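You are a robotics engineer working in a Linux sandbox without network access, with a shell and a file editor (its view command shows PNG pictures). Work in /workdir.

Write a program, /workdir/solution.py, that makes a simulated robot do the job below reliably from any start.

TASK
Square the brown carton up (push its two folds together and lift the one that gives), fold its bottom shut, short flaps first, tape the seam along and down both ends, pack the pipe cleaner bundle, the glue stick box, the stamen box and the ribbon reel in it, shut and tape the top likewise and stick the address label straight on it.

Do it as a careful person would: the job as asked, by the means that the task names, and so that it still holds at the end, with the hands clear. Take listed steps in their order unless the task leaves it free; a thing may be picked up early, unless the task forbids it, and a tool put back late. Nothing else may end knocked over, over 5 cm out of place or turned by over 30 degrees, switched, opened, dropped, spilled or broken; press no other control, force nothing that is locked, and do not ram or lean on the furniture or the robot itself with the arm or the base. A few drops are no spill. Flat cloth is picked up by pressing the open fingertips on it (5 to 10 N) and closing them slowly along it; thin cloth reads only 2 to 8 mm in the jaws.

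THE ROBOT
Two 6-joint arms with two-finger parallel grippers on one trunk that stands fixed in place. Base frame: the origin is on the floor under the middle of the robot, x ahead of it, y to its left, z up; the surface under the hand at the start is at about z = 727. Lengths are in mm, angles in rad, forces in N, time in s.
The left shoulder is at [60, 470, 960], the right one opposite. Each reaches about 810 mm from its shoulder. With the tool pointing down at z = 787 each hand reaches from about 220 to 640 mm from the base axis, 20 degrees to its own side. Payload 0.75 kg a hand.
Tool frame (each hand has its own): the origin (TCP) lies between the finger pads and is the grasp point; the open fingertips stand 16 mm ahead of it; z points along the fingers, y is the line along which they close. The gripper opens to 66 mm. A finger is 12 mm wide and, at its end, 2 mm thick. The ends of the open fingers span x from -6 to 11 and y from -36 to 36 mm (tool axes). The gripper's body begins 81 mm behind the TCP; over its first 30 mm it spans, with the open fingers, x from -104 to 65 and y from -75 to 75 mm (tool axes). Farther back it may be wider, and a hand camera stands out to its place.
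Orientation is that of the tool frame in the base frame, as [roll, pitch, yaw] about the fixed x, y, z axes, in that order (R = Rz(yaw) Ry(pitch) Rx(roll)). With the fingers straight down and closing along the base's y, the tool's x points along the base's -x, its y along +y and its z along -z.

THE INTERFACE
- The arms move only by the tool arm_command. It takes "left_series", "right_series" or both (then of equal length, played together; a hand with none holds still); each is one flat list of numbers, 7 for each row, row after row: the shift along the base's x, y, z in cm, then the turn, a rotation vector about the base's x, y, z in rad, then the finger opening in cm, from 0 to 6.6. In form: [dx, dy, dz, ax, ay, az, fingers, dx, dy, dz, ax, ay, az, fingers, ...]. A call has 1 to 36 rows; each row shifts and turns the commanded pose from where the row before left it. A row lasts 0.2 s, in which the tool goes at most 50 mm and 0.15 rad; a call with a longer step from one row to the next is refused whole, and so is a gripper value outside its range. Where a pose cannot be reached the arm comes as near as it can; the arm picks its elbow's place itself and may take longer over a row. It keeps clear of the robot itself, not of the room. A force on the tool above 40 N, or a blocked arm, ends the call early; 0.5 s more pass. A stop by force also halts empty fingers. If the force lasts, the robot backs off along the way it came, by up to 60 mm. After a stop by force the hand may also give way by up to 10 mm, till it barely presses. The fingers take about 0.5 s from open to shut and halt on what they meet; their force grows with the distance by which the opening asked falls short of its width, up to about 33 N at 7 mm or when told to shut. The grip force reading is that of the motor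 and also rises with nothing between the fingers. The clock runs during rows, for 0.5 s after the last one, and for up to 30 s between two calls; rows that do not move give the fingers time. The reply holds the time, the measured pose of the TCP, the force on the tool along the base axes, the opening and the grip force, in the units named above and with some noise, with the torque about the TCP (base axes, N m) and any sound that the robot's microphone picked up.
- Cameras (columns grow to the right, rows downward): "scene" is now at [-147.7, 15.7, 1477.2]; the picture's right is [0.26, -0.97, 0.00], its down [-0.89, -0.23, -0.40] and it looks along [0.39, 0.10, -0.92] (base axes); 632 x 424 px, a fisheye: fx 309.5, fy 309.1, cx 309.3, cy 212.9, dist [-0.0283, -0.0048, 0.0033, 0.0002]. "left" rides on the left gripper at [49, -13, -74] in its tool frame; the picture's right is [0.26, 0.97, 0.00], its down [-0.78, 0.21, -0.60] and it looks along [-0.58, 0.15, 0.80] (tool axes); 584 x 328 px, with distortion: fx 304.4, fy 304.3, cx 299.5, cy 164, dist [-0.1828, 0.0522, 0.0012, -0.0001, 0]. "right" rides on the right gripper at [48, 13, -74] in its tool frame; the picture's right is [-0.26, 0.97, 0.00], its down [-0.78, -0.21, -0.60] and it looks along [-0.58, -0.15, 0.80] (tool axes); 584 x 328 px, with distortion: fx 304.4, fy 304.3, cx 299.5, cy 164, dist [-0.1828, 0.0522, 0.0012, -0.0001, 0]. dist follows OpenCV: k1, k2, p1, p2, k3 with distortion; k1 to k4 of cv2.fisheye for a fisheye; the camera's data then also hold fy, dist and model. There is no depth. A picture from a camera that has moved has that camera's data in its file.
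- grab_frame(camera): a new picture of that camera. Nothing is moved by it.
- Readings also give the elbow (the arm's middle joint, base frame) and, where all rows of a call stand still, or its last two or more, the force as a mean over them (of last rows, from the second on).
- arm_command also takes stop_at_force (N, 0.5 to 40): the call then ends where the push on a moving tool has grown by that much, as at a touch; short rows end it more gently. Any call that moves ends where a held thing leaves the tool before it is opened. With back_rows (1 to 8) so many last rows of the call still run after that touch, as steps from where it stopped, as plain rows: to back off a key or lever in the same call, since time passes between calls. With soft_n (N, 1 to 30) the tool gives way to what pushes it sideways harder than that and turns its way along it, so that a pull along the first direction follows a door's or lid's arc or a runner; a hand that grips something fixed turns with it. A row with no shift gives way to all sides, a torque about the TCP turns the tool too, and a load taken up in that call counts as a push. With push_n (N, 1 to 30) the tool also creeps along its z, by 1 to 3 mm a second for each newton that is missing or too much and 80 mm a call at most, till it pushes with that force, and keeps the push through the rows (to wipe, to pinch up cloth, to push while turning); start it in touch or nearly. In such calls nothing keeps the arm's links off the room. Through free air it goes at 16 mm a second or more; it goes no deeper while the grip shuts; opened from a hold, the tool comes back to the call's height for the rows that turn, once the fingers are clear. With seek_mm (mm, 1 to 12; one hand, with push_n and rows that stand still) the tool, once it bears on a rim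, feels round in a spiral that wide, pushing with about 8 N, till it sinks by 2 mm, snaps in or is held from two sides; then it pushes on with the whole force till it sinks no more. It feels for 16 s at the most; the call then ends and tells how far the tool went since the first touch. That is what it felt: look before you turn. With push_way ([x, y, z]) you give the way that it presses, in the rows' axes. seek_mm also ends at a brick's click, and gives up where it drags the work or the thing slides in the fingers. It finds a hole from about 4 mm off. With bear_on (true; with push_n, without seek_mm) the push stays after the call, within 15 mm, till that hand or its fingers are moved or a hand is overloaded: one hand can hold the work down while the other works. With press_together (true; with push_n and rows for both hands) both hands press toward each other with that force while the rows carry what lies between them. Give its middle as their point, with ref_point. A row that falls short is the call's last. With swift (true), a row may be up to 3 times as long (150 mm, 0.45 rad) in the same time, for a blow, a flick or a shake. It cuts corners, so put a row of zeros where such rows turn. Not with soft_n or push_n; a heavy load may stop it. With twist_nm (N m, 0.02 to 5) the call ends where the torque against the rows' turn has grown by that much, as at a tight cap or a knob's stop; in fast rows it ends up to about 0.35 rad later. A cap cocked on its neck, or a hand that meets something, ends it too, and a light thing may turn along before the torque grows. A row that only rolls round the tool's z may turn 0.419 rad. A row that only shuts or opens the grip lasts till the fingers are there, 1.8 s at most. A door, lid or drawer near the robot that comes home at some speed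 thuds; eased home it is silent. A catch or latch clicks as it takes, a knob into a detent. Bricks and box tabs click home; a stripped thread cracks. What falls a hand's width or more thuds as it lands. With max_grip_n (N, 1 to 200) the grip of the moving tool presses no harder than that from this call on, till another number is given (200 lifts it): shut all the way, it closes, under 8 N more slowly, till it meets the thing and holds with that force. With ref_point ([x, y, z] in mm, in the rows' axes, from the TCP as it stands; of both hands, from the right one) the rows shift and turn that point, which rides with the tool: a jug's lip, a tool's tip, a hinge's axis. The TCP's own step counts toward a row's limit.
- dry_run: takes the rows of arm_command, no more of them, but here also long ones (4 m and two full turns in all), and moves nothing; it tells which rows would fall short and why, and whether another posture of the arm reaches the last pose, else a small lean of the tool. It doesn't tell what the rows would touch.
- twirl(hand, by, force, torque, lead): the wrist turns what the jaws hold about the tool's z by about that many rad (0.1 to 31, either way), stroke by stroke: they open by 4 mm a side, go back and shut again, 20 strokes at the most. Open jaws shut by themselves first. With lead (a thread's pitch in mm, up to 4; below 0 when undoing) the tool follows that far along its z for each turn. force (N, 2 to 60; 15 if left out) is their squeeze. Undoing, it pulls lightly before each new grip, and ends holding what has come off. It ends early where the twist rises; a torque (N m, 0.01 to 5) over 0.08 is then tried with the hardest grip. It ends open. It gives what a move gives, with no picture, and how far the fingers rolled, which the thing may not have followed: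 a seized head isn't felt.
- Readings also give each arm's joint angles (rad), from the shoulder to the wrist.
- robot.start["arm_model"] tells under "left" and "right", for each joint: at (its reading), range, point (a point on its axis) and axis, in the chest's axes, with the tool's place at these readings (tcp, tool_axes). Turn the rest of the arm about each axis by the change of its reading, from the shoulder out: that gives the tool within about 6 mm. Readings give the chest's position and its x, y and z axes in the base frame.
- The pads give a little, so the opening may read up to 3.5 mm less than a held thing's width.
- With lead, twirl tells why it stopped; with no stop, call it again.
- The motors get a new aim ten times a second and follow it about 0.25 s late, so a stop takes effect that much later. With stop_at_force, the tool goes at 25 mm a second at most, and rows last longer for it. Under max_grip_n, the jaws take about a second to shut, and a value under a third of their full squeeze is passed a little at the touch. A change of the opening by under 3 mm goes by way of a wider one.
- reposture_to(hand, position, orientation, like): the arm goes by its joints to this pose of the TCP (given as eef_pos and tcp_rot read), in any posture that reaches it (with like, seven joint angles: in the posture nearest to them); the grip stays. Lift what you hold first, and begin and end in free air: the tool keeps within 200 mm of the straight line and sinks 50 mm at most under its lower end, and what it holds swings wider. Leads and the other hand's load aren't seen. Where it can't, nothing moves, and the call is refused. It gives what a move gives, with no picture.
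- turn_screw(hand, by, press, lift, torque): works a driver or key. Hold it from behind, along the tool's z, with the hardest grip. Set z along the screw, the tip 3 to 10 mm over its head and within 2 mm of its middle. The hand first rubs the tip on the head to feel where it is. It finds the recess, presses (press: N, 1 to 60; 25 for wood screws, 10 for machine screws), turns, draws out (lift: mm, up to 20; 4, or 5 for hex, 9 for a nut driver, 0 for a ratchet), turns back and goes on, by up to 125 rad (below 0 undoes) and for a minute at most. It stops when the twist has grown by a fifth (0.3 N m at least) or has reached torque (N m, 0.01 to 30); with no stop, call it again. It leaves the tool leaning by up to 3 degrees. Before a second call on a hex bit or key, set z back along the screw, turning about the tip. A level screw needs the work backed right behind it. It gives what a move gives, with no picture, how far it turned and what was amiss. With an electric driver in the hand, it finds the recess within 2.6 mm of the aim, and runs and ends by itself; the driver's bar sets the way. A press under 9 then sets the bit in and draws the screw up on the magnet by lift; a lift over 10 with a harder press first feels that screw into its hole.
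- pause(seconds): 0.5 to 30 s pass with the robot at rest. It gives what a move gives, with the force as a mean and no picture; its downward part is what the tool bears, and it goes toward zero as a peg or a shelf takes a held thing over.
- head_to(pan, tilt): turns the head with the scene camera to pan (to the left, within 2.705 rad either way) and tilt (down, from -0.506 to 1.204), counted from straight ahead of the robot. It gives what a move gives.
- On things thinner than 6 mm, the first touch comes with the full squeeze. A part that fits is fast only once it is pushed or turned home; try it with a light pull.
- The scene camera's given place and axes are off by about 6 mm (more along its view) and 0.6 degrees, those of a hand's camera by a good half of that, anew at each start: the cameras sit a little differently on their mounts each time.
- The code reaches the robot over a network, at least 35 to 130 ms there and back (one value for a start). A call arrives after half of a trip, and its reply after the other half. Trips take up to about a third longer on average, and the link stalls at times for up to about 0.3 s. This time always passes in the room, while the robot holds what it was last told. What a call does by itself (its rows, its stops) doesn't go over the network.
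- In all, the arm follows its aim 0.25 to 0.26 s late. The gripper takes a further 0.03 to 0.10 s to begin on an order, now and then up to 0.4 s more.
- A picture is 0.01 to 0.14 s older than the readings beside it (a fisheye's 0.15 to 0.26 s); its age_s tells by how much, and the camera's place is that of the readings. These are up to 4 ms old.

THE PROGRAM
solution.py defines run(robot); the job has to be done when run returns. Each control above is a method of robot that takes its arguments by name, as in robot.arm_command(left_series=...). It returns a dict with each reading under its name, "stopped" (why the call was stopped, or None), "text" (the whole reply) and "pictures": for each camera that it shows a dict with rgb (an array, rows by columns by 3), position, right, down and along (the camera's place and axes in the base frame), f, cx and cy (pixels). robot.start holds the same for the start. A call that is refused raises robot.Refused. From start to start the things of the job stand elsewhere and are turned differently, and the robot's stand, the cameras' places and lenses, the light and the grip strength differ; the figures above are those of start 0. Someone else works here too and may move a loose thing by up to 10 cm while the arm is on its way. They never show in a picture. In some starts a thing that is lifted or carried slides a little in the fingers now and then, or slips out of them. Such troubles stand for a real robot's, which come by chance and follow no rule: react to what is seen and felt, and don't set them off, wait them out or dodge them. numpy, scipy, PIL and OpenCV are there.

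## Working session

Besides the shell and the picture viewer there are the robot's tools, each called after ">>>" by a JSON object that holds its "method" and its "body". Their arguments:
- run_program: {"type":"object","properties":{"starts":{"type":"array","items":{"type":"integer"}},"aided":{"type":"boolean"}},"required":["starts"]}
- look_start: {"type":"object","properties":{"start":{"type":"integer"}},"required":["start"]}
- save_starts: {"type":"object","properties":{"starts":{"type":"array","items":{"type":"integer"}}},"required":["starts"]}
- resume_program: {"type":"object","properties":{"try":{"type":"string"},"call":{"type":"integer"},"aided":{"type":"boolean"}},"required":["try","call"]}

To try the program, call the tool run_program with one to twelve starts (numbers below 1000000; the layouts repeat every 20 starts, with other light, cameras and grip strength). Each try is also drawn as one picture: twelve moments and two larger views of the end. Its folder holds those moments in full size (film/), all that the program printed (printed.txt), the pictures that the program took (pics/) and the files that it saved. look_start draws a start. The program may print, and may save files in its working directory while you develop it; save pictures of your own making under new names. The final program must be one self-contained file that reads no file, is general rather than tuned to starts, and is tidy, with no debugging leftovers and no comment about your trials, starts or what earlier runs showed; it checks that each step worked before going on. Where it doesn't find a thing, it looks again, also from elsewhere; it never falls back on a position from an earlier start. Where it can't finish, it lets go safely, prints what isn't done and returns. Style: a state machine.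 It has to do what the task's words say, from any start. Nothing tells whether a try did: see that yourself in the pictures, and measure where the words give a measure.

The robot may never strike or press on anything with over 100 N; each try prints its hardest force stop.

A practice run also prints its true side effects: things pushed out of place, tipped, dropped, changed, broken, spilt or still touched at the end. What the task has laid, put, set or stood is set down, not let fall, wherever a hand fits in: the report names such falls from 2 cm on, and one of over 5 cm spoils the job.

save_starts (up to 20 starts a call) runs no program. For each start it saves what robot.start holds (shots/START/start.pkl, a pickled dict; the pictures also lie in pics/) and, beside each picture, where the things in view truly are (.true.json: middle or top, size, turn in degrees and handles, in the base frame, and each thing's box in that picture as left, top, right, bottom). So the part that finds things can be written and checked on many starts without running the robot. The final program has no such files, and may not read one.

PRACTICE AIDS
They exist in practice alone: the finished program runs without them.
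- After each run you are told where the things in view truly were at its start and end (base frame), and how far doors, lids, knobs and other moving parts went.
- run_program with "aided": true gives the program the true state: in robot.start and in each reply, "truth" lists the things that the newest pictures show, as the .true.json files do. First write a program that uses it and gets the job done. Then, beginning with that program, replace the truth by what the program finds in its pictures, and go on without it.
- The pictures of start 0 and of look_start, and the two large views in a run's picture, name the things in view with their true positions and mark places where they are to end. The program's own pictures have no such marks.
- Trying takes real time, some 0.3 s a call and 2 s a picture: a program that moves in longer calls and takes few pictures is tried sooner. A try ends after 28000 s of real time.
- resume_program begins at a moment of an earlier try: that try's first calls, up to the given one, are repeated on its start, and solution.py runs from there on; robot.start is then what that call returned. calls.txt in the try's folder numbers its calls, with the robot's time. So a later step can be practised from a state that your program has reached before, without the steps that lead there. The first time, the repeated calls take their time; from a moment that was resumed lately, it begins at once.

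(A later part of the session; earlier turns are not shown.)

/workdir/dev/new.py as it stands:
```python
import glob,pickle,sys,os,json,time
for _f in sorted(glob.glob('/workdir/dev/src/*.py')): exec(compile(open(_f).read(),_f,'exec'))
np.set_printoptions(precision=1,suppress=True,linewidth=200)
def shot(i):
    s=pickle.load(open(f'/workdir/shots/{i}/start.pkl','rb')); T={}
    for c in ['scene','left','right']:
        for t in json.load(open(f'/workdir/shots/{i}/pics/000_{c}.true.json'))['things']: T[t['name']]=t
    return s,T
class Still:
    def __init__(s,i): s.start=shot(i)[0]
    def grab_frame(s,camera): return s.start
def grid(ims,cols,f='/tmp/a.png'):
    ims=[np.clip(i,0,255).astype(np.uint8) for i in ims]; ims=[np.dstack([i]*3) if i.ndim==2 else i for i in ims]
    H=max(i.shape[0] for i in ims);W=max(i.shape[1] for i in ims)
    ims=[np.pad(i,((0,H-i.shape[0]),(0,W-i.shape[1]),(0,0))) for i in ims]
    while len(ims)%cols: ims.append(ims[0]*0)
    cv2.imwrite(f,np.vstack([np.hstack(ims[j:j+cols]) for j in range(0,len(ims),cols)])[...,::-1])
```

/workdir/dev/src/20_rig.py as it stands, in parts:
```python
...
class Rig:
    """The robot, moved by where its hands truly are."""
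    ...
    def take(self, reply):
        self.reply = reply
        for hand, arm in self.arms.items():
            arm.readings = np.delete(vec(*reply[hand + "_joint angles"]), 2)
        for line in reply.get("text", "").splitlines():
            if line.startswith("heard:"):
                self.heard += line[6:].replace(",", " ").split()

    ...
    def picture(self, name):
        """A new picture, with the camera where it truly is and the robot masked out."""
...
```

>>> {"method": "run_program", "body": {"starts": [0,1,2,4,5,7,8,9,13,14], "aided": true}}

```text
start 0: the program ran to its end; ended at 77 s after 41 calls; force stops 0; side effects: none; picture: runs/033_start0/film.png
truly, at the start (base frame, mm): pipe cleaner bundle middle [330.0, -2.0, 737.0], turned 11.0 degrees; brown carton inside top [340.0, -203.0, 805.0], turned -123.0 degrees; glue stick box middle [234.0, 61.0, 734.0], turned 0.0 degrees; stamen box middle [258.0, 133.0, 739.0], turned -83.0 degrees; ribbon reel middle [342.0, 101.0, 737.0], turned -41.0 degrees; address label middle [465.0, 23.0, 800.0], turned -96.0 degrees; brown carton left wall middle [394.0, -201.0, 735.0], turned to 2.0 degrees (shut 90.0, open 0.0); brown carton left top flap middle [465.0, -247.0, 735.0], turned to 0.0 degrees (shut 90.0, open 0.0); brown carton left bottom flap middle [322.0, -156.0, 735.0], turned to 0.0 degrees (shut 90.0, open 0.0); brown carton front top flap middle [452.0, -275.0, 729.0], turned to 0.0 degrees (shut 90.0, open 0.0); brown carton front bottom flap middle [303.0, -179.0, 729.0], turned to 0.0 degrees (shut 90.0, open 0.0); brown carton back wall middle [297.0, -353.0, 738.0], turned to 178.0 degrees (shut 90.0, open 0.0); brown carton back top flap middle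 [372.0, -401.0, 738.0], turned to 0.0 degrees (shut 90.0, open 0.0); brown carton back bottom flap middle [222.0, -305.0, 738.0], turned to 0.0 degrees (shut 90.0, open 0.0); label feeder middle [503.0, 19.0, 762.0], turned -96.0 degrees; carton leaflet middle [689.0, -287.0, 858.0], turned -92.0 degrees
truly, at the end (base frame, mm): brown carton middle [378.0, -227.0, 729.0], turned -123.0 degrees; pipe cleaner bundle middle [330.0, -2.0, 737.0], turned 11.0 degrees; brown carton inside top [340.0, -203.0, 805.0], turned -123.0 degrees; glue stick box middle [234.0, 61.0, 734.0], turned 0.0 degrees; stamen box middle [258.0, 133.0, 739.0], turned -83.0 degrees; ribbon reel middle [342.0, 101.0, 737.0], turned -41.0 degrees; address label middle [465.0, 23.0, 800.0], turned -96.0 degrees; brown carton back wall middle [297.0, -353.0, 738.0], turned to 178.0 degrees (shut 90.0, open 0.0); brown carton back top flap middle [372.0, -401.0, 738.0], turned to 0.0 degrees (shut 90.0, open 0.0); hamper tray middle [316.0, 340.0, 740.0], turned -90.0 degrees; brown carton back bottom flap middle [222.0, -305.0, 738.0], turned to 0.0 degrees (shut 90.0, open 0.0); blue tape gun middle [386.0, -610.0, 754.0], turned 6.0 degrees; brown carton front top flap middle [452.0, -275.0, 729.0], turned to 0.0 degrees (shut 90.0, open 0.0); blue face cloth middle [539.0, 382.0, 740.0], its own corners [[597.0, 426.0, 726.0], [561.0, 480.0, 727.0], [500.0, 287.0, 726.0], [610.0, 339.0, 727.0]], 33% lying open; brown carton left wall middle [394.0, -201.0, 735.0], turned to 2.0 degrees (shut 90.0, open 0.0); brown carton left top flap middle [465.0, -247.0, 735.0], turned to 0.0 degrees (shut 90.0, open 0.0)
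truly, parts that move: brown carton left wall turns from 90 (shut) to 0 (open) degrees: 2 at the start, 2 to 2 on the way, 2 at the end; brown carton left top flap turns from 90 (shut) to 0 (open) degrees: 0 at the start, 0 to 0 on the way, 0 at the end; brown carton left bottom flap turns from 90 (shut) to 0 (open) degrees: 0 at the start, 0 to 0 on the way, 0 at the end; brown carton front top flap turns from 90 (shut) to 0 (open) degrees: 0 at the start, 0 to 0 on the way, 0 at the end; brown carton front bottom flap turns from 90 (shut) to 0 (open) degrees: 0 at the start, 0 to 0 on the way, 0 at the end; brown carton back wall turns from 90 (shut) to 0 (open) degrees: 178 at the start, 178 to 178 on the way, 178 at the end; brown carton back top flap turns from 90 (shut) to 0 (open) degrees: 0 at the start, 0 to 0 on the way, 0 at the end; brown carton back bottom flap turns from 90 (shut) to 0 (open) degrees: 0 at the start, 0 to 0 on the way, 0 at the end

start 1: the program ran to its end; ended at 71 s after 40 calls; force stops 0; side effects: none; picture: runs/033_start1/film.png
truly, at the start (base frame, mm): brown carton middle [507.0, -274.0, 729.0], turned -110.0 degrees; pipe cleaner bundle middle [333.0, -119.0, 739.0], turned 82.0 degrees; brown carton inside top [465.0, -259.0, 805.0], turned -110.0 degrees; glue stick box middle [422.0, 11.0, 734.0], turned -7.0 degrees; stamen box middle [305.0, 27.0, 739.0], turned -109.0 degrees; ribbon reel middle [455.0, -67.0, 737.0], turned -19.0 degrees; address label middle [559.0, 26.0, 800.0], turned -68.0 degrees; brown carton back bottom flap middle [373.0, -385.0, 738.0], turned to 0.0 degrees (shut 90.0, open 0.0); brown carton back wall middle [456.0, -415.0, 738.0], turned to 178.0 degrees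 (shut 90.0, open 0.0); brown carton front bottom flap middle [423.0, -244.0, 729.0], turned to 0.0 degrees (shut 90.0, open 0.0); brown carton left bottom flap middle [437.0, -217.0, 735.0], turned to 0.0 degrees (shut 90.0, open 0.0); brown carton left wall middle [517.0, -246.0, 735.0], turned to 2.0 degrees (shut 90.0, open 0.0); brown carton back top flap middle [540.0, -445.0, 738.0], turned to 0.0 degrees (shut 90.0, open 0.0); brown carton front top flap middle [591.0, -304.0, 729.0], turned to 0.0 degrees (shut 90.0, open 0.0); brown carton left top flap middle [597.0, -274.0, 735.0], turned to 0.0 degrees (shut 90.0, open 0.0); label feeder middle [594.0, 40.0, 762.0], turned -68.0 degrees
truly, at the end (base frame, mm): pipe cleaner bundle middle [333.0, -119.0, 739.0], turned 82.0 degrees; brown carton inside top [465.0, -259.0, 805.0], turned -110.0 degrees; glue stick box middle [422.0, 11.0, 734.0], turned -7.0 degrees; stamen box middle [305.0, 27.0, 739.0], turned -109.0 degrees; ribbon reel middle [455.0, -67.0, 737.0], turned -19.0 degrees; address label middle [559.0, 26.0, 800.0], turned -68.0 degrees; brown carton back bottom flap middle [373.0, -385.0, 738.0], turned to 0.0 degrees (shut 90.0, open 0.0); brown carton back wall middle [456.0, -415.0, 738.0], turned to 178.0 degrees (shut 90.0, open 0.0); hamper tray middle [416.0, 290.0, 740.0], turned -90.0 degrees; brown carton front bottom flap middle [423.0, -244.0, 729.0], turned to 0.0 degrees (shut 90.0, open 0.0); brown carton back top flap middle [540.0, -445.0, 738.0], turned to 0.0 degrees (shut 90.0, open 0.0); brown carton left bottom flap middle [437.0, -217.0, 735.0], turned to 0.0 degrees (shut 90.0, open 0.0); blue tape gun middle [469.0, -661.0, 754.0], turned 13.0 degrees; brown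 carton left wall middle [517.0, -246.0, 735.0], turned to 2.0 degrees (shut 90.0, open 0.0)
truly, parts that move: brown carton back bottom flap turns from 90 (shut) to 0 (open) degrees: 0 at the start, 0 to 0 on the way, 0 at the end; brown carton back wall turns from 90 (shut) to 0 (open) degrees: 178 at the start, 178 to 178 on the way, 178 at the end; brown carton front bottom flap turns from 90 (shut) to 0 (open) degrees: 0 at the start, 0 to 0 on the way, 0 at the end; brown carton left bottom flap turns from 90 (shut) to 0 (open) degrees: 0 at the start, 0 to 0 on the way, 0 at the end; brown carton left wall turns from 90 (shut) to 0 (open) degrees: 2 at the start, 2 to 2 on the way, 2 at the end; brown carton back top flap turns from 90 (shut) to 0 (open) degrees: 0 at the start, 0 to 0 on the way, 0 at the end; brown carton front top flap turns from 90 (shut) to 0 (open) degrees: 0 at the start, 0 to 0 on the way, 0 at the end; brown carton left top flap turns from 90 (shut) to 0 (open) degrees: 0 at the start, 0 to 0 on the way, 0 at the end

start 2: the program ran to its end; ended at 68 s after 41 calls; force stops 0; side effects: none; picture: runs/033_start2/film.png
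truly, at the start (base frame, mm): brown carton middle [412.0, -217.0, 729.0], turned -116.0 degrees; pipe cleaner bundle middle [299.0, -30.0, 737.0], turned -2.0 degrees; brown carton inside top [372.0, -197.0, 805.0], turned -116.0 degrees; glue stick box middle [226.0, 39.0, 734.0], turned 4.0 degrees; stamen box middle [236.0, -129.0, 741.0], turned 90.0 degrees; ribbon reel middle [265.0, 121.0, 737.0], turned -143.0 degrees; address label middle [478.0, 71.0, 800.0], turned -79.0 degrees; brown carton back wall middle [346.0, -352.0, 738.0], turned to 178.0 degrees (shut 90.0, open 0.0); brown carton left wall middle [425.0, -190.0, 735.0], turned to 2.0 degrees (shut 90.0, open 0.0); brown carton front top flap middle [492.0, -256.0, 729.0], turned to 0.0 degrees (shut 90.0, open 0.0); brown carton back top flap middle [426.0, -391.0, 738.0], turned to 0.0 degrees (shut 90.0, open 0.0); brown carton left top flap middle [501.0, -227.0, 735.0], turned to 0.0 degrees (shut 90.0, open 0.0); brown carton front bottom flap middle [332.0, -178.0, 729.0], turned to 0.0 degrees (shut 90.0, open 0.0); brown carton left bottom flap middle [349.0, -153.0, 735.0], turned to 0.0 degrees (shut 90.0, open 0.0); brown carton back bottom flap middle [266.0, -312.0, 738.0], turned to 0.0 degrees (shut 90.0, open 0.0); label feeder middle [516.0, 78.0, 762.0], turned -79.0 degrees
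truly, at the end (base frame, mm): pipe cleaner bundle middle [299.0, -30.0, 737.0], turned -2.0 degrees; brown carton inside top [372.0, -197.0, 805.0], turned -116.0 degrees; glue stick box middle [226.0, 39.0, 734.0], turned 4.0 degrees; stamen box middle [236.0, -129.0, 741.0], turned 90.0 degrees; ribbon reel middle [265.0, 121.0, 737.0], turned -143.0 degrees; address label middle [478.0, 71.0, 800.0], turned -79.0 degrees; brown carton right wall middle [333.0, -379.0, 731.0], turned to 2.0 degrees (shut 90.0, open 0.0); blue tape gun middle [382.0, -602.0, 754.0], turned 9.0 degrees; brown carton back wall middle [346.0, -352.0, 738.0], turned to 178.0 degrees (shut 90.0, open 0.0); brown carton right top flap middle [409.0, -416.0, 731.0], turned to -0.0 degrees (shut 90.0, open 0.0); brown carton back bottom flap middle [266.0, -312.0, 738.0], turned to 0.0 degrees (shut 90.0, open 0.0); brown carton back top flap middle [426.0, -391.0, 738.0], turned to 0.0 degrees (shut 90.0, open 0.0); brown carton front bottom flap middle [332.0, -178.0, 729.0], turned to 0.0 degrees (shut 90.0, open 0.0); brown carton front top flap middle [492.0, -256.0, 729.0], turned to 0.0 degrees (shut 90.0, open 0.0); brown carton left wall middle [425.0, -190.0, 735.0], turned to 2.0 degrees (shut 90.0, open 0.0)
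truly, parts that move: brown carton back wall turns from 90 (shut) to 0 (open) degrees: 178 at the start, 178 to 178 on the way, 178 at the end; brown carton left wall turns from 90 (shut) to 0 (open) degrees: 2 at the start, 2 to 2 on the way, 2 at the end; brown carton front top flap turns from 90 (shut) to 0 (open) degrees: 0 at the start, 0 to 0 on the way, 0 at the end; brown carton back top flap turns from 90 (shut) to 0 (open) degrees: 0 at the start, 0 to 0 on the way, 0 at the end; brown carton left top flap turns from 90 (shut) to 0 (open) degrees: 0 at the start, 0 to 0 on the way, 0 at the end; brown carton front bottom flap turns from 90 (shut) to 0 (open) degrees: 0 at the start, 0 to 0 on the way, 0 at the end; brown carton left bottom flap turns from 90 (shut) to 0 (open) degrees: 0 at the start, 0 to 0 on the way, 0 at the end; brown carton back bottom flap turns from 90 (shut) to 0 (open) degrees: 0 at the start, 0 to 0 on the way, 0 at the end

start 4: the program ran to its end; ended at 60 s after 40 calls; force stops 0; side effects: none; picture: runs/033_start4/film.png
truly, at the start (base frame, mm): brown carton middle [430.0, -104.0, 729.0], turned -73.0 degrees; pipe cleaner bundle middle [432.0, 141.0, 737.0], turned 11.0 degrees; brown carton inside top [387.0, -117.0, 805.0], turned -73.0 degrees; glue stick box middle [475.0, 232.0, 734.0], turned 160.0 degrees; stamen box middle [318.0, 282.0, 739.0], turned 150.0 degrees; ribbon reel middle [311.0, 202.0, 737.0], turned 91.0 degrees; address label middle [590.0, 221.0, 800.0], turned -87.0 degrees; brown carton left bottom flap middle [339.0, -100.0, 735.0], turned to 0.0 degrees (shut 90.0, open 0.0); brown carton front bottom flap middle [345.0, -130.0, 729.0], turned to 0.0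 degrees (shut 90.0, open 0.0); brown carton left wall middle [421.0, -75.0, 735.0], turned to 2.0 degrees (shut 90.0, open 0.0); brown carton back bottom flap middle [389.0, -273.0, 738.0], turned to 0.0 degrees (shut 90.0, open 0.0); label feeder middle [628.0, 223.0, 762.0], turned -87.0 degrees; brown carton left top flap middle [502.0, -50.0, 735.0], turned to 0.0 degrees (shut 90.0, open 0.0); brown carton back wall middle [474.0, -247.0, 738.0], turned to 178.0 degrees (shut 90.0, open 0.0); brown carton front top flap middle [514.0, -77.0, 729.0], turned to 0.0 degrees (shut 90.0, open 0.0); hamper tray middle [416.0, 490.0, 740.0], turned -90.0 degrees
truly, at the end (base frame, mm): pipe cleaner bundle middle [432.0, 141.0, 737.0], turned 11.0 degrees; brown carton inside top [387.0, -117.0, 805.0], turned -73.0 degrees; glue stick box middle [475.0, 232.0, 734.0], turned 160.0 degrees; stamen box middle [318.0, 282.0, 739.0], turned 150.0 degrees; ribbon reel middle [311.0, 202.0, 737.0], turned 91.0 degrees; address label middle [590.0, 221.0, 800.0], turned -87.0 degrees; blue tape gun middle [430.0, -465.0, 754.0], turned 11.0 degrees; hamper tray middle [416.0, 490.0, 740.0], turned -90.0 degrees; brown carton back bottom flap middle [389.0, -273.0, 738.0], turned to 0.0 degrees (shut 90.0, open 0.0); brown carton back wall middle [474.0, -247.0, 738.0], turned to 178.0 degrees (shut 90.0, open 0.0); brown carton front bottom flap middle [345.0, -130.0, 729.0], turned to 0.0 degrees (shut 90.0, open 0.0)
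truly, parts that move: brown carton left bottom flap turns from 90 (shut) to 0 (open) degrees: 0 at the start, 0 to 0 on the way, 0 at the end; brown carton front bottom flap turns from 90 (shut) to 0 (open) degrees: 0 at the start, 0 to 0 on the way, 0 at the end; brown carton left wall turns from 90 (shut) to 0 (open) degrees: 2 at the start, 2 to 2 on the way, 2 at the end; brown carton back bottom flap turns from 90 (shut) to 0 (open) degrees: 0 at the start, 0 to 0 on the way, 0 at the end; brown carton left top flap turns from 90 (shut) to 0 (open) degrees: 0 at the start, 0 to 0 on the way, 0 at the end; brown carton back wall turns from 90 (shut) to 0 (open) degrees: 178 at the start, 178 to 178 on the way, 178 at the end; brown carton front top flap turns from 90 (shut) to 0 (open) degrees: 0 at the start, 0 to 0 on the way, 0 at the end; brown carton back top flap turns from 90 (shut) to 0 (open) degrees: 0 at the start, 0 to 0 on the way, 0 at the end

start 5: the program ran to its end; ended at 75 s after 41 calls; force stops 0; side effects: none; picture: runs/033_start5/film.png
truly, at the start (base frame, mm): pipe cleaner bundle middle [311.0, -17.0, 737.0], turned 3.0 degrees; brown carton inside top [433.0, -229.0, 805.0], turned -96.0 degrees; glue stick box middle [344.0, 49.0, 734.0], turned 3.0 degrees; stamen box middle [272.0, 124.0, 739.0], turned 80.0 degrees; ribbon reel middle [424.0, 126.0, 737.0], turned 148.0 degrees; address label middle [553.0, 54.0, 800.0], turned -88.0 degrees; brown carton left bottom flap middle [396.0, -195.0, 735.0], turned to 0.0 degrees (shut 90.0, open 0.0); brown carton front bottom flap middle [389.0, -224.0, 729.0], turned to 0.0 degrees (shut 90.0, open 0.0); brown carton left wall middle [480.0, -204.0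, 735.0], turned to 2.0 degrees (shut 90.0, open 0.0); brown carton back bottom flap middle [372.0, -373.0, 738.0], turned to 0.0 degrees (shut 90.0, open 0.0); brown carton back wall middle [461.0, -383.0, 738.0], turned to 178.0 degrees (shut 90.0, open 0.0); brown carton left top flap middle [565.0, -213.0, 735.0], turned to 0.0 degrees (shut 90.0, open 0.0); brown carton front top flap middle [565.0, -243.0, 729.0], turned to 0.0 degrees (shut 90.0, open 0.0); brown carton back top flap middle [549.0, -392.0, 738.0], turned to 0.0 degrees (shut 90.0, open 0.0); label feeder middle [591.0, 55.0, 762.0], turned -88.0 degrees; hamper tray middle [366.0, 340.0, 740.0], turned -90.0 degrees
truly, at the end (base frame, mm): brown carton middle [477.0, -234.0, 729.0], turned -96.0 degrees; pipe cleaner bundle middle [311.0, -17.0, 737.0], turned 3.0 degrees; brown carton inside top [433.0, -229.0, 805.0], turned -96.0 degrees; glue stick box middle [344.0, 49.0, 734.0], turned 3.0 degrees; stamen box middle [272.0, 124.0, 739.0], turned 80.0 degrees; ribbon reel middle [424.0, 126.0, 737.0], turned 148.0 degrees; address label middle [553.0, 54.0, 800.0], turned -88.0 degrees; brown carton back bottom flap middle [372.0, -373.0, 738.0], turned to 0.0 degrees (shut 90.0, open 0.0); hamper tray middle [366.0, 340.0, 740.0], turned -90.0 degrees; blue tape gun middle [382.0, -611.0, 754.0], turned 8.0 degrees; brown carton back wall middle [461.0, -383.0, 738.0], turned to 178.0 degrees (shut 90.0, open 0.0); brown carton front bottom flap middle [389.0, -224.0, 729.0], turned to 0.0 degrees (shut 90.0, open 0.0); brown carton back top flap middle [549.0, -392.0, 738.0], turned to 0.0 degrees (shut 90.0, open 0.0); brown carton left bottom flap middle [396.0, -195.0, 735.0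], turned to 0.0 degrees (shut 90.0, open 0.0); brown carton left wall middle [480.0, -204.0, 735.0], turned to 2.0 degrees (shut 90.0, open 0.0); blue face cloth middle [589.0, 382.0, 740.0], its own corners [[647.0, 427.0, 726.0], [611.0, 481.0, 727.0], [550.0, 287.0, 726.0], [660.0, 339.0, 727.0]], 33% lying open
truly, parts that move: brown carton left bottom flap turns from 90 (shut) to 0 (open) degrees: 0 at the start, 0 to 0 on the way, 0 at the end; brown carton front bottom flap turns from 90 (shut) to 0 (open) degrees: 0 at the start, 0 to 0 on the way, 0 at the end; brown carton left wall turns from 90 (shut) to 0 (open) degrees: 2 at the start, 2 to 2 on the way, 2 at the end; brown carton back bottom flap turns from 90 (shut) to 0 (open) degrees: 0 at the start, 0 to 0 on the way, 0 at the end; brown carton back wall turns from 90 (shut) to 0 (open) degrees: 178 at the start, 178 to 178 on the way, 178 at the end; brown carton left top flap turns from 90 (shut) to 0 (open) degrees: 0 at the start, 0 to 0 on the way, 0 at the end; brown carton front top flap turns from 90 (shut) to 0 (open) degrees: 0 at the start, 0 to 0 on the way, 0 at the end; brown carton back top flap turns from 90 (shut) to 0 (open) degrees: 0 at the start, 0 to 0 on the way, 0 at the end

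start 7: the program ran to its end; ended at 67 s after 41 calls; force stops 0; side effects: none; picture: runs/033_start7/film.png
truly, at the start (base frame, mm): brown carton middle [388.0, -304.0, 729.0], turned -78.0 degrees; pipe cleaner bundle middle [313.0, -68.0, 737.0], turned -3.0 degrees; brown carton inside top [345.0, -313.0, 805.0], turned -78.0 degrees; glue stick box middle [304.0, -11.0, 734.0], turned -1.0 degrees; stamen box middle [291.0, 66.0, 739.0], turned -165.0 degrees; ribbon reel middle [386.0, 75.0, 737.0], turned 41.0 degrees; address label middle [513.0, -22.0, 800.0], turned -87.0 degrees; brown carton back wall middle [418.0, -451.0, 738.0], turned to 178.0 degrees (shut 90.0, open 0.0); label feeder middle [551.0, -20.0, 762.0], turned -87.0 degrees; brown carton back bottom flap middle [331.0, -469.0, 738.0], turned to 0.0 degrees (shut 90.0, open 0.0); brown carton back top flap middle [505.0, -433.0, 738.0], turned to 0.0 degrees (shut 90.0, open 0.0); brown carton left wall middle [382.0, -275.0, 735.0], turned to 2.0 degrees (shut 90.0, open 0.0); brown carton front bottom flap middle [301.0, -322.0, 729.0], turned to 0.0 degrees (shut 90.0, open 0.0); brown carton left bottom flap middle [299.0, -292.0, 735.0], turned to 0.0 degrees (shut 90.0, open 0.0); brown carton front top flap middle [475.0, -286.0, 729.0], turned to 0.0 degrees (shut 90.0, open 0.0); brown carton left top flap middle [466.0, -258.0, 735.0], turned to 0.0 degrees (shut 90.0, open 0.0)
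truly, at the end (base frame, mm): brown carton middle [388.0, -304.0, 729.0], turned -78.0 degrees; pipe cleaner bundle middle [313.0, -68.0, 737.0], turned -3.0 degrees; brown carton inside top [345.0, -313.0, 805.0], turned -78.0 degrees; glue stick box middle [304.0, -11.0, 734.0], turned -1.0 degrees; stamen box middle [291.0, 66.0, 739.0], turned -165.0 degrees; ribbon reel middle [386.0, 75.0, 737.0], turned 41.0 degrees; address label middle [513.0, -22.0, 800.0], turned -87.0 degrees; brown carton back bottom flap middle [331.0, -469.0, 738.0], turned to 0.0 degrees (shut 90.0, open 0.0); brown carton back wall middle [418.0, -451.0, 738.0], turned to 178.0 degrees (shut 90.0, open 0.0); brown carton front bottom flap middle [301.0, -322.0, 729.0], turned to 0.0 degrees (shut 90.0, open 0.0); brown carton left bottom flap middle [299.0, -292.0, 735.0], turned to 0.0 degrees (shut 90.0, open 0.0); hamper tray middle [366.0, 290.0, 740.0], turned -90.0 degrees; brown carton left wall middle [382.0, -275.0, 735.0], turned to 2.0 degrees (shut 90.0, open 0.0); brown carton back top flap middle [505.0, -433.0, 738.0], turned to 0.0 degrees (shut 90.0, open 0.0); brown carton front top flap middle [475.0, -286.0, 729.0], turned to 0.0 degrees (shut 90.0, open 0.0); brown carton left top flap middle [466.0, -258.0, 735.0], turned to 0.0 degrees (shut 90.0, open 0.0)
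truly, parts that move: brown carton back wall turns from 90 (shut) to 0 (open) degrees: 178 at the start, 178 to 178 on the way, 178 at the end; brown carton back bottom flap turns from 90 (shut) to 0 (open) degrees: 0 at the start, 0 to 0 on the way, 0 at the end; brown carton back top flap turns from 90 (shut) to 0 (open) degrees: 0 at the start, 0 to 0 on the way, 0 at the end; brown carton left wall turns from 90 (shut) to 0 (open) degrees: 2 at the start, 2 to 2 on the way, 2 at the end; brown carton front bottom flap turns from 90 (shut) to 0 (open) degrees: 0 at the start, 0 to 0 on the way, 0 at the end; brown carton left bottom flap turns from 90 (shut) to 0 (open) degrees: 0 at the start, 0 to 0 on the way, 0 at the end; brown carton front top flap turns from 90 (shut) to 0 (open) degrees: 0 at the start, 0 to 0 on the way, 0 at the end; brown carton left top flap turns from 90 (shut) to 0 (open) degrees: 0 at the start, 0 to 0 on the way, 0 at the end

start 8: the program ran to its end; ended at 61 s after 40 calls; force stops 0; side effects: none; picture: runs/033_start8/film.png
truly, at the start (base frame, mm): brown carton middle [428.0, -108.0, 729.0], turned -66.0 degrees; pipe cleaner bundle middle [423.0, 69.0, 737.0], turned -170.0 degrees; brown carton inside top [387.0, -126.0, 805.0], turned -66.0 degrees; glue stick box middle [407.0, 143.0, 734.0], turned -10.0 degrees; stamen box middle [332.0, 241.0, 739.0], turned 152.0 degrees; ribbon reel middle [498.0, 227.0, 737.0], turned -73.0 degrees; address label middle [583.0, 149.0, 800.0], turned -75.0 degrees; brown carton front bottom flap middle [347.0, -145.0, 729.0], turned to 0.0 degrees (shut 90.0, open 0.0); brown carton left bottom flap middle [338.0, -116.0, 735.0], turned to 0.0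 degrees (shut 90.0, open 0.0); brown carton back bottom flap middle [409.0, -281.0, 738.0], turned to 0.0 degrees (shut 90.0, open 0.0); brown carton left wall middle [415.0, -81.0, 735.0], turned to 2.0 degrees (shut 90.0, open 0.0); brown carton back wall middle [490.0, -245.0, 738.0], turned to 178.0 degrees (shut 90.0, open 0.0); brown carton left top flap middle [493.0, -46.0, 735.0], turned to 0.0 degrees (shut 90.0, open 0.0); brown carton front top flap middle [509.0, -71.0, 729.0], turned to 0.0 degrees (shut 90.0, open 0.0); brown carton back top flap middle [571.0, -208.0, 738.0], turned to 0.0 degrees (shut 90.0, open 0.0); label feeder middle [619.0, 158.0, 762.0], turned -75.0 degrees
truly, at the end (base frame, mm): brown carton middle [428.0, -108.0, 729.0], turned -66.0 degrees; pipe cleaner bundle middle [423.0, 69.0, 737.0], turned -170.0 degrees; brown carton inside top [387.0, -126.0, 805.0], turned -66.0 degrees; glue stick box middle [407.0, 143.0, 734.0], turned -10.0 degrees; stamen box middle [332.0, 241.0, 739.0], turned 152.0 degrees; ribbon reel middle [498.0, 227.0, 737.0], turned -73.0 degrees; address label middle [583.0, 149.0, 800.0], turned -75.0 degrees; hamper tray middle [416.0, 440.0, 740.0], turned -90.0 degrees; blue tape gun middle [462.0, -511.0, 754.0], turned 10.0 degrees; brown carton back bottom flap middle [409.0, -281.0, 738.0], turned to 0.0 degrees (shut 90.0, open 0.0); brown carton back wall middle [490.0, -245.0, 738.0], turned to 178.0 degrees (shut 90.0, open 0.0); brown carton front bottom flap middle [347.0, -145.0, 729.0], turned to 0.0 degrees (shut 90.0, open 0.0); brown carton left bottom flap middle [338.0, -116.0, 735.0], turned to 0.0 degrees (shut 90.0, open 0.0)
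truly, parts that move: brown carton front bottom flap turns from 90 (shut) to 0 (open) degrees: 0 at the start, 0 to 0 on the way, 0 at the end; brown carton left bottom flap turns from 90 (shut) to 0 (open) degrees: 0 at the start, 0 to 0 on the way, 0 at the end; brown carton back bottom flap turns from 90 (shut) to 0 (open) degrees: 0 at the start, 0 to 0 on the way, 0 at the end; brown carton left wall turns from 90 (shut) to 0 (open) degrees: 2 at the start, 2 to 2 on the way, 2 at the end; brown carton back wall turns from 90 (shut) to 0 (open) degrees: 178 at the start, 178 to 178 on the way, 178 at the end; brown carton left top flap turns from 90 (shut) to 0 (open) degrees: 0 at the start, 0 to 0 on the way, 0 at the end; brown carton front top flap turns from 90 (shut) to 0 (open) degrees: 0 at the start, 0 to 0 on the way, 0 at the end; brown carton back top flap turns from 90 (shut) to 0 (open) degrees: 0 at the start, 0 to 0 on the way, 0 at the end

start 9: the program ran to its end; ended at 73 s after 41 calls; force stops 0; side effects: none; picture: runs/033_start9/film.png
truly, at the start (base frame, mm): brown carton middle [333.0, -205.0, 729.0], turned -90.0 degrees; pipe cleaner bundle middle [343.0, -56.0, 739.0], turned -169.0 degrees; brown carton inside top [288.0, -205.0, 805.0], turned -90.0 degrees; glue stick box middle [298.0, 42.0, 734.0], turned -136.0 degrees; stamen box middle [233.0, 132.0, 739.0], turned -86.0 degrees; ribbon reel middle [333.0, 132.0, 737.0], turned -90.0 degrees; address label middle [456.0, 45.0, 800.0], turned -90.0 degrees; brown carton back top flap middle [422.0, -355.0, 738.0], turned to 0.0 degrees (shut 90.0, open 0.0); label feeder middle [494.0, 45.0, 762.0], turned -90.0 degrees; brown carton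 back wall middle [333.0, -355.0, 738.0], turned to 178.0 degrees (shut 90.0, open 0.0); brown carton front top flap middle [422.0, -205.0, 729.0], turned to 0.0 degrees (shut 90.0, open 0.0); brown carton left top flap middle [418.0, -175.0, 735.0], turned to 0.0 degrees (shut 90.0, open 0.0); brown carton left wall middle [333.0, -175.0, 735.0], turned to 2.0 degrees (shut 90.0, open 0.0); brown carton back bottom flap middle [244.0, -355.0, 738.0], turned to 0.0 degrees (shut 90.0, open 0.0); brown carton left bottom flap middle [248.0, -175.0, 735.0], turned to 0.0 degrees (shut 90.0, open 0.0); carton leaflet middle [727.0, -300.0, 858.0], turned -90.0 degrees
truly, at the end (base frame, mm): brown carton middle [333.0, -205.0, 729.0], turned -90.0 degrees; pipe cleaner bundle middle [343.0, -56.0, 739.0], turned -169.0 degrees; brown carton inside top [288.0, -205.0, 805.0], turned -90.0 degrees; glue stick box middle [298.0, 42.0, 734.0], turned -136.0 degrees; stamen box middle [233.0, 132.0, 739.0], turned -86.0 degrees; ribbon reel middle [333.0, 132.0, 737.0], turned -90.0 degrees; address label middle [456.0, 45.0, 800.0], turned -90.0 degrees; brown carton back bottom flap middle [244.0, -355.0, 738.0], turned to 0.0 degrees (shut 90.0, open 0.0); brown carton back wall middle [333.0, -355.0, 738.0], turned to 178.0 degrees (shut 90.0, open 0.0); hamper tray middle [316.0, 340.0, 740.0], turned -90.0 degrees; brown carton back top flap middle [422.0, -355.0, 738.0], turned to 0.0 degrees (shut 90.0, open 0.0); blue tape gun middle [362.0, -611.0, 754.0], turned 10.0 degrees; blue face cloth middle [539.0, 382.0, 740.0], its own corners [[597.0, 426.0, 726.0], [561.0, 480.0, 727.0], [500.0, 287.0, 726.0], [610.0, 339.0, 727.0]], 33% lying open; brown carton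 left bottom flap middle [248.0, -175.0, 735.0], turned to 0.0 degrees (shut 90.0, open 0.0); brown carton left wall middle [333.0, -175.0, 735.0], turned to 2.0 degrees (shut 90.0, open 0.0); brown carton front top flap middle [422.0, -205.0, 729.0], turned to 0.0 degrees (shut 90.0, open 0.0)
truly, parts that move: brown carton back top flap turns from 90 (shut) to 0 (open) degrees: 0 at the start, 0 to 0 on the way, 0 at the end; brown carton back wall turns from 90 (shut) to 0 (open) degrees: 178 at the start, 178 to 178 on the way, 178 at the end; brown carton front top flap turns from 90 (shut) to 0 (open) degrees: 0 at the start, 0 to 0 on the way, 0 at the end; brown carton left top flap turns from 90 (shut) to 0 (open) degrees: 0 at the start, 0 to 0 on the way, 0 at the end; brown carton left wall turns from 90 (shut) to 0 (open) degrees: 2 at the start, 2 to 2 on the way, 2 at the end; brown carton back bottom flap turns from 90 (shut) to 0 (open) degrees: 0 at the start, 0 to 0 on the way, 0 at the end; brown carton left bottom flap turns from 90 (shut) to 0 (open) degrees: 0 at the start, 0 to 0 on the way, 0 at the end; brown carton front bottom flap turns from 90 (shut) to 0 (open) degrees: 0 at the start, 0 to 0 on the way, 0 at the end

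start 13: the program ran to its end; ended at 71 s after 40 calls; force stops 0; side effects: none; picture: runs/033_start13/film.png
truly, at the start (base frame, mm): pipe cleaner bundle middle [369.0, -24.0, 737.0], turned 1.0 degrees; brown carton inside top [460.0, -201.0, 805.0], turned -95.0 degrees; glue stick box middle [402.0, 51.0, 734.0], turned -4.0 degrees; stamen box middle [321.0, 143.0, 739.0], turned -81.0 degrees; ribbon reel middle [500.0, 61.0, 737.0], turned -168.0 degrees; address label middle [610.0, 63.0, 800.0], turned -116.0 degrees; brown carton back bottom flap middle [403.0, -347.0, 738.0], turned to 0.0 degrees (shut 90.0, open 0.0); brown carton back wall middle [492.0, -354.0, 738.0], turned to 178.0 degrees (shut 90.0, open 0.0); brown carton front bottom flap middle [416.0, -198.0, 729.0], turned to 0.0 degrees (shut 90.0, open 0.0); brown carton left bottom flap middle [423.0, -168.0, 735.0], turned to 0.0 degrees (shut 90.0, open 0.0); brown carton left wall middle [507.0, -175.0, 735.0], turned to 2.0 degrees (shut 90.0, open 0.0); brown carton back top flap middle [581.0, -362.0, 738.0], turned to 0.0 degrees (shut 90.0, open 0.0); hamper tray middle [416.0, 340.0, 740.0], turned -90.0 degrees; brown carton front top flap middle [593.0, -213.0, 729.0], turned to 0.0 degrees (shut 90.0, open 0.0); brown carton left top flap middle [592.0, -182.0, 735.0], turned to 0.0 degrees (shut 90.0, open 0.0); label feeder middle [645.0, 46.0, 762.0], turned -116.0 degrees
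truly, at the end (base frame, mm): brown carton middle [505.0, -205.0, 729.0], turned -95.0 degrees; pipe cleaner bundle middle [369.0, -24.0, 737.0], turned 1.0 degrees; brown carton inside top [460.0, -201.0, 805.0], turned -95.0 degrees; glue stick box middle [402.0, 51.0, 734.0], turned -4.0 degrees; stamen box middle [321.0, 143.0, 739.0], turned -81.0 degrees; ribbon reel middle [500.0, 61.0, 737.0], turned -168.0 degrees; address label middle [610.0, 63.0, 800.0], turned -116.0 degrees; brown carton back bottom flap middle [403.0, -347.0, 738.0], turned to 0.0 degrees (shut 90.0, open 0.0); hamper tray middle [416.0, 340.0, 740.0], turned -90.0 degrees; brown carton back wall middle [492.0, -354.0, 738.0], turned to 178.0 degrees (shut 90.0, open 0.0); blue tape gun middle [470.0, -608.0, 754.0], turned 8.0 degrees; brown carton front bottom flap middle [416.0, -198.0, 729.0], turned to 0.0 degrees (shut 90.0, open 0.0); brown carton left bottom flap middle [423.0, -168.0, 735.0], turned to 0.0 degrees (shut 90.0, open 0.0); brown carton back top flap middle [581.0, -362.0, 738.0], turned to 0.0 degrees (shut 90.0, open 0.0)
truly, parts that move: brown carton back bottom flap turns from 90 (shut) to 0 (open) degrees: 0 at the start, 0 to 0 on the way, 0 at the end; brown carton back wall turns from 90 (shut) to 0 (open) degrees: 178 at the start, 178 to 178 on the way, 178 at the end; brown carton front bottom flap turns from 90 (shut) to 0 (open) degrees: 0 at the start, 0 to 0 on the way, 0 at the end; brown carton left bottom flap turns from 90 (shut) to 0 (open) degrees: 0 at the start, 0 to 0 on the way, 0 at the end; brown carton left wall turns from 90 (shut) to 0 (open) degrees: 2 at the start, 2 to 2 on the way, 2 at the end; brown carton back top flap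 turns from 90 (shut) to 0 (open) degrees: 0 at the start, 0 to 0 on the way, 0 at the end; brown carton front top flap turns from 90 (shut) to 0 (open) degrees: 0 at the start, 0 to 0 on the way, 0 at the end; brown carton left top flap turns from 90 (shut) to 0 (open) degrees: 0 at the start, 0 to 0 on the way, 0 at the end

start 14: the program ran to its end; ended at 66 s after 40 calls; force stops 0; side effects: none; picture: runs/033_start14/film.png
truly, at the start (base frame, mm): brown carton middle [350.0, -259.0, 729.0], turned -100.0 degrees; pipe cleaner bundle middle [394.0, -78.0, 739.0], turned -151.0 degrees; brown carton inside top [306.0, -251.0, 805.0], turned -100.0 degrees; glue stick box middle [341.0, 17.0, 734.0], turned -175.0 degrees; stamen box middle [272.0, 90.0, 739.0], turned 11.0 degrees; ribbon reel middle [442.0, 15.0, 737.0], turned -94.0 degrees; address label middle [554.0, 23.0, 800.0], turned -114.0 degrees; brown carton back top flap middle [411.0, -422.0, 738.0], turned to 0.0 degrees (shut 90.0, open 0.0); brown carton back wall middle [323.0, -406.0, 738.0], turned to 178.0 degrees (shut 90.0, open 0.0); brown carton front top flap middle [437.0, -274.0, 729.0], turned to 0.0 degrees (shut 90.0, open 0.0); brown carton left top flap middle [438.0, -244.0, 735.0], turned to 0.0 degrees (shut 90.0, open 0.0); brown carton left wall middle [355.0, -229.0, 735.0], turned to 2.0 degrees (shut 90.0, open 0.0); brown carton back bottom flap middle [236.0, -391.0, 738.0], turned to 0.0 degrees (shut 90.0, open 0.0); brown carton front bottom flap middle [262.0, -243.0, 729.0], turned to 0.0 degrees (shut 90.0, open 0.0); brown carton left bottom flap middle [271.0, -214.0, 735.0], turned to 0.0 degrees (shut 90.0, open 0.0);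 label feeder middle [589.0, 8.0, 762.0], turned -114.0 degrees
truly, at the end (base frame, mm): brown carton middle [350.0, -259.0, 729.0], turned -100.0 degrees; pipe cleaner bundle middle [394.0, -78.0, 739.0], turned -151.0 degrees; brown carton inside top [306.0, -251.0, 805.0], turned -100.0 degrees; glue stick box middle [341.0, 17.0, 734.0], turned -175.0 degrees; stamen box middle [272.0, 90.0, 739.0], turned 11.0 degrees; ribbon reel middle [442.0, 15.0, 737.0], turned -94.0 degrees; address label middle [554.0, 23.0, 800.0], turned -114.0 degrees; brown carton back wall middle [323.0, -406.0, 738.0], turned to 178.0 degrees (shut 90.0, open 0.0); brown carton back bottom flap middle [236.0, -391.0, 738.0], turned to 0.0 degrees (shut 90.0, open 0.0); brown carton back top flap middle [411.0, -422.0, 738.0], turned to 0.0 degrees (shut 90.0, open 0.0); hamper tray middle [366.0, 290.0, 740.0], turned -90.0 degrees; brown carton front bottom flap middle [262.0, -243.0, 729.0], turned to 0.0 degrees (shut 90.0, open 0.0); brown carton left wall middle [355.0, -229.0, 735.0], turned to 2.0 degrees (shut 90.0, open 0.0); brown carton left bottom flap middle [271.0, -214.0, 735.0], turned to 0.0 degrees (shut 90.0, open 0.0); brown carton front top flap middle [437.0, -274.0, 729.0], turned to 0.0 degrees (shut 90.0, open 0.0); brown carton left top flap middle [438.0, -244.0, 735.0], turned to 0.0 degrees (shut 90.0, open 0.0)
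truly, parts that move: brown carton back top flap turns from 90 (shut) to 0 (open) degrees: 0 at the start, 0 to 0 on the way, 0 at the end; brown carton back wall turns from 90 (shut) to 0 (open) degrees: 178 at the start, 178 to 178 on the way, 178 at the end; brown carton front top flap turns from 90 (shut) to 0 (open) degrees: 0 at the start, 0 to 0 on the way, 0 at the end; brown carton left top flap turns from 90 (shut) to 0 (open) degrees: 0 at the start, 0 to 0 on the way, 0 at the end; brown carton left wall turns from 90 (shut) to 0 (open) degrees: 2 at the start, 2 to 2 on the way, 2 at the end; brown carton back bottom flap turns from 90 (shut) to 0 (open) degrees: 0 at the start, 0 to 0 on the way, 0 at the end; brown carton front bottom flap turns from 90 (shut) to 0 (open) degrees: 0 at the start, 0 to 0 on the way, 0 at the end; brown carton left bottom flap turns from 90 (shut) to 0 (open) degrees: 0 at the start, 0 to 0 on the way, 0 at the end
```

```bash
cd /workdir; ls runs | tail -12; cat runs/033_start0/out.txt | cut -c1-200
cat >> dev/new.py <<'E'
class Replay:
    "a recorded try; at(n) makes the rig stand as at call n"
    def __init__(s,run):
        s.dir=sorted(glob.glob(f'/workdir/runs/{run}'))[0]; s.log=pickle.load(open(s.dir+'/log.pkl','rb')); s.by={e['n']:e for e in s.log}
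        s.start=s.full(s.log[0]); s.frames=[(e['n'],e['kw']['camera']) for e in s.log if e['call']=='grab_frame']
        s.T={t['name']:t for e in s.log for t in e.get('truth',[])}
    def full(s,e): return dict(e,pictures={c:dict(P,rgb=cv2.imread(f"{s.dir}/pics/{e['n']:03d}_{c}.png")[...,::-1]) for c,P in e['pics'].items()})
    def grab_frame(s,camera): return s.full(s.by[s.n])
    def at(s,rig,n):
        s.n=n; rig.take([e for e in s.log if e['n']<=n and 'left_eef_pos' in e][-1])
    def pic(s,rig,n):
        s.at(rig,n); return rig.picture(s.by[n]['kw']['camera'])
    def truth(s,n): return {t['name']:t for e in s.log if e['n']<=n for t in e.get('truth',[])}
E
cat > /tmp/t.py <<'E'
exec(open('/workdir/dev/new.py').read())
ims=[]
for st in (1,):
    r=Replay(f'033_start{st}'); rig=Rig(r)
    for n,c in r.frames[:24]:
        cam=r.pic(rig,n); im=cam.rgb.copy(); im[...,1]+=50*(1-cam.clear); ims.append(cv2.resize(im,(380,214),interpolation=cv2.INTER_AREA))
grid(ims,5)
E
python3 /tmp/t.py
```

```text
031_start16
032_start16
033_start0
033_start1
033_start13
033_start14
033_start2
033_start4
033_start5
033_start7
033_start8
033_start9
#6 11s [array([ 1.9,  1.3, -2.6]), array([-0.9,  1.8, -2.1])]
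#9 16s [array([ 2.9,  0.9, -0.8]), array([ 1.7, -1.1, -0.3])]
#12 19s [array([-1.2, -2.4,  4.3]), array([0.1, 0.5, 1.3])]
#15 25s [array([ 0.4,  1.5, -2.2]), array([-0.2,  1. , -0.4])]
#18 29s [array([2.9, 3. , 0.1]), array([ 0.3, -0.3, -2. ])]
#21 34s [array([-0.8, -0.9, -1.6]), array([-0. , -1.2,  1.4])]
#24 38s [array([-0.2, -0.9, -0.7]), array([-0.1,  0.9, -0.6])]
#27 42s [array([-0.1,  0.1, -1.9]), array([-1.1, -0.4, -1.7])][ WARN:0@0.499] global loadsave.cpp:275 findDecoder imread_('/workdir/runs/033_start1/pics/005_left.png'): can't open/read file: check file path/integrity
Traceback (most recent call last):
  File "/tmp/t.py", line 6, in <module>
    cam=r.pic(rig,n); im=cam.rgb.copy(); im[...,1]+=50*(1-cam.clear); ims.append(cv2.resize(im,(380,214),interpolation=cv2.INTER_AREA))
  File "<string>", line 29, in pic
  File "/workdir/dev/src/20_rig.py", line 154, in picture
    camera = Camera(self.robot.grab_frame(camera=name)["pictures"][name])
                    ~~~~~~~~~~~~~~~~~~~~~^^^^^^^^^^^^^
  File "<string>", line 25, in grab_frame
  File "<string>", line 24, in full
TypeError: 'NoneType' object is not subscriptable
```

View /tmp/a.png

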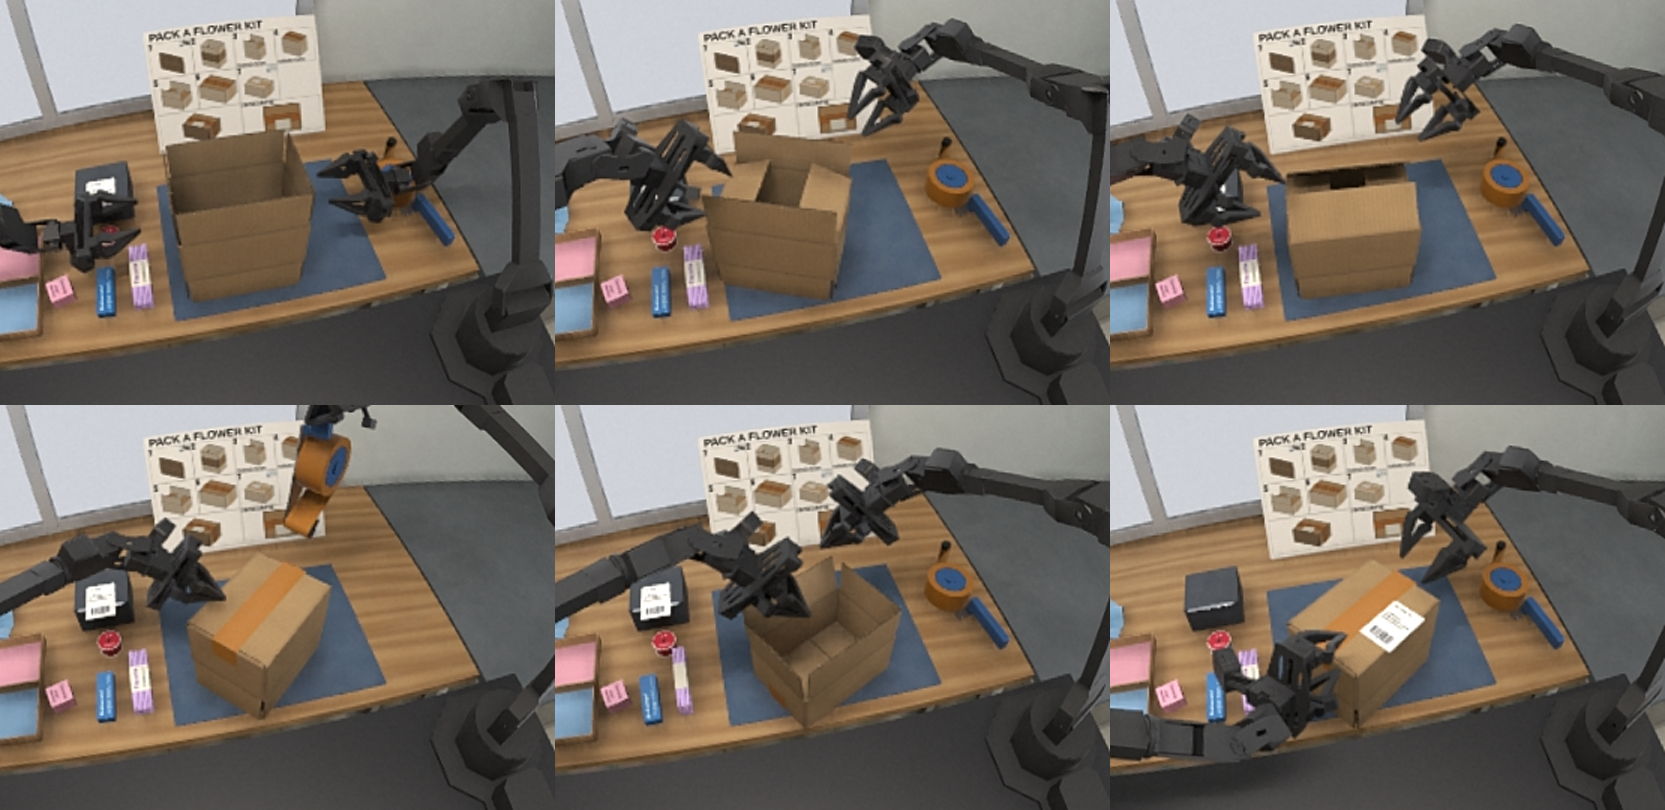

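```bash
cd /workdir; ls runs/033_start1/pics | grep -v json | tr '\n' ' '; echo; ls runs/033_start1; grep -c grab runs/033_start1/calls.txt; head -12 runs/033_start1/calls.txt; for d in runs/033*; do ls $d/pics/*.png | wc -l; done; ls runs/007_start16/pics | grep -v json | tr '\n' ' '
```

```text
000_left.png 000_right.png 000_scene.png 003_scene.png 006_left.png 007_right.png 009_left.png 010_right.png 013_left.png 014_right.png 017_left.png 018_right.png 020_left.png 021_right.png 024_left.png 025_right.png 027_left.png 028_right.png 031_left.png 032_right.png 035_right.png 037_right.png 040_right.png 042_right.png 045_left.png 046_right.png 049_scene.png 
calls.txt
film
film.png
log.pkl
marks.pkl
out.txt
pics
printed.txt
solution.py
24
1 1.4 s head_to
2 4.8 s arm_command
3 4.8 s grab_frame
4 11.2 s arm_command
5 11.2 s grab_frame
6 11.3 s grab_frame
7 15.2 s arm_command
8 15.3 s grab_frame
9 15.4 s grab_frame
10 18.6 s arm_command
11 18.6 s grab_frame
12 18.6 s grab_frame
27
27
27
26
27
27
27
27
27
27
000_left.png 000_right.png 000_scene.png 003_scene.png 006_scene.png 009_scene.png 012_scene.png 015_right.png 018_right.png 020_right.png 022_right.png 024_right.png 027_right.png 029_right.png 031_right.png 034_right.png 036_right.png 039_right.png 041_right.png 043_right.png 046_right.png 048_right.png 050_right.png 053_right.png 055_right.png 059_right.png 061_right.png 064_right.png 066_right.png 072_left.png 074_left.png 076_left.png 079_left.png 081_left.png 083_left.png 086_left.png 088_left.png 090_left.png 092_left.png 095_left.png 097_left.png 099_left.png 102_left.png 104_left.png 107_left.png 109_left.png 112_left.png 114_left.png 116_left.png 119_left.png 121_left.png 125_left.png 127_left.png 129_left.png 130_right.png 133_left.png 134_right.png 
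```

```bash
cd /workdir; python3 - <<'E'
s=open('dev/new.py').read()
s=s.replace("""        s.start=s.full(s.log[0]); s.frames=[(e['n'],e['kw']['camera']) for e in s.log if e['call']=='grab_frame']
""","""        s.frames=[(e['n'],e['kw']['camera']) for e in s.log if e['call']=='grab_frame']
        fs=sorted(glob.glob(s.dir+'/pics/*.png'),key=lambda f:int(os.path.basename(f).split('_')[0])); s.file=dict(zip(s.frames[::-1],fs[::-1]))
        s.file.update({(0,c):f'{s.dir}/pics/000_{c}.png' for c in('scene','left','right')}); s.start=s.full(s.log[0]) if s.log[0]['n']==0 else s.log[0]
""").replace("""cv2.imread(f"{s.dir}/pics/{e['n']:03d}_{c}.png")""","cv2.imread(s.file[e['n'],c])")
open('dev/new.py','w').write(s)
E
python3 /tmp/t.py
```

```text
(no output)
```

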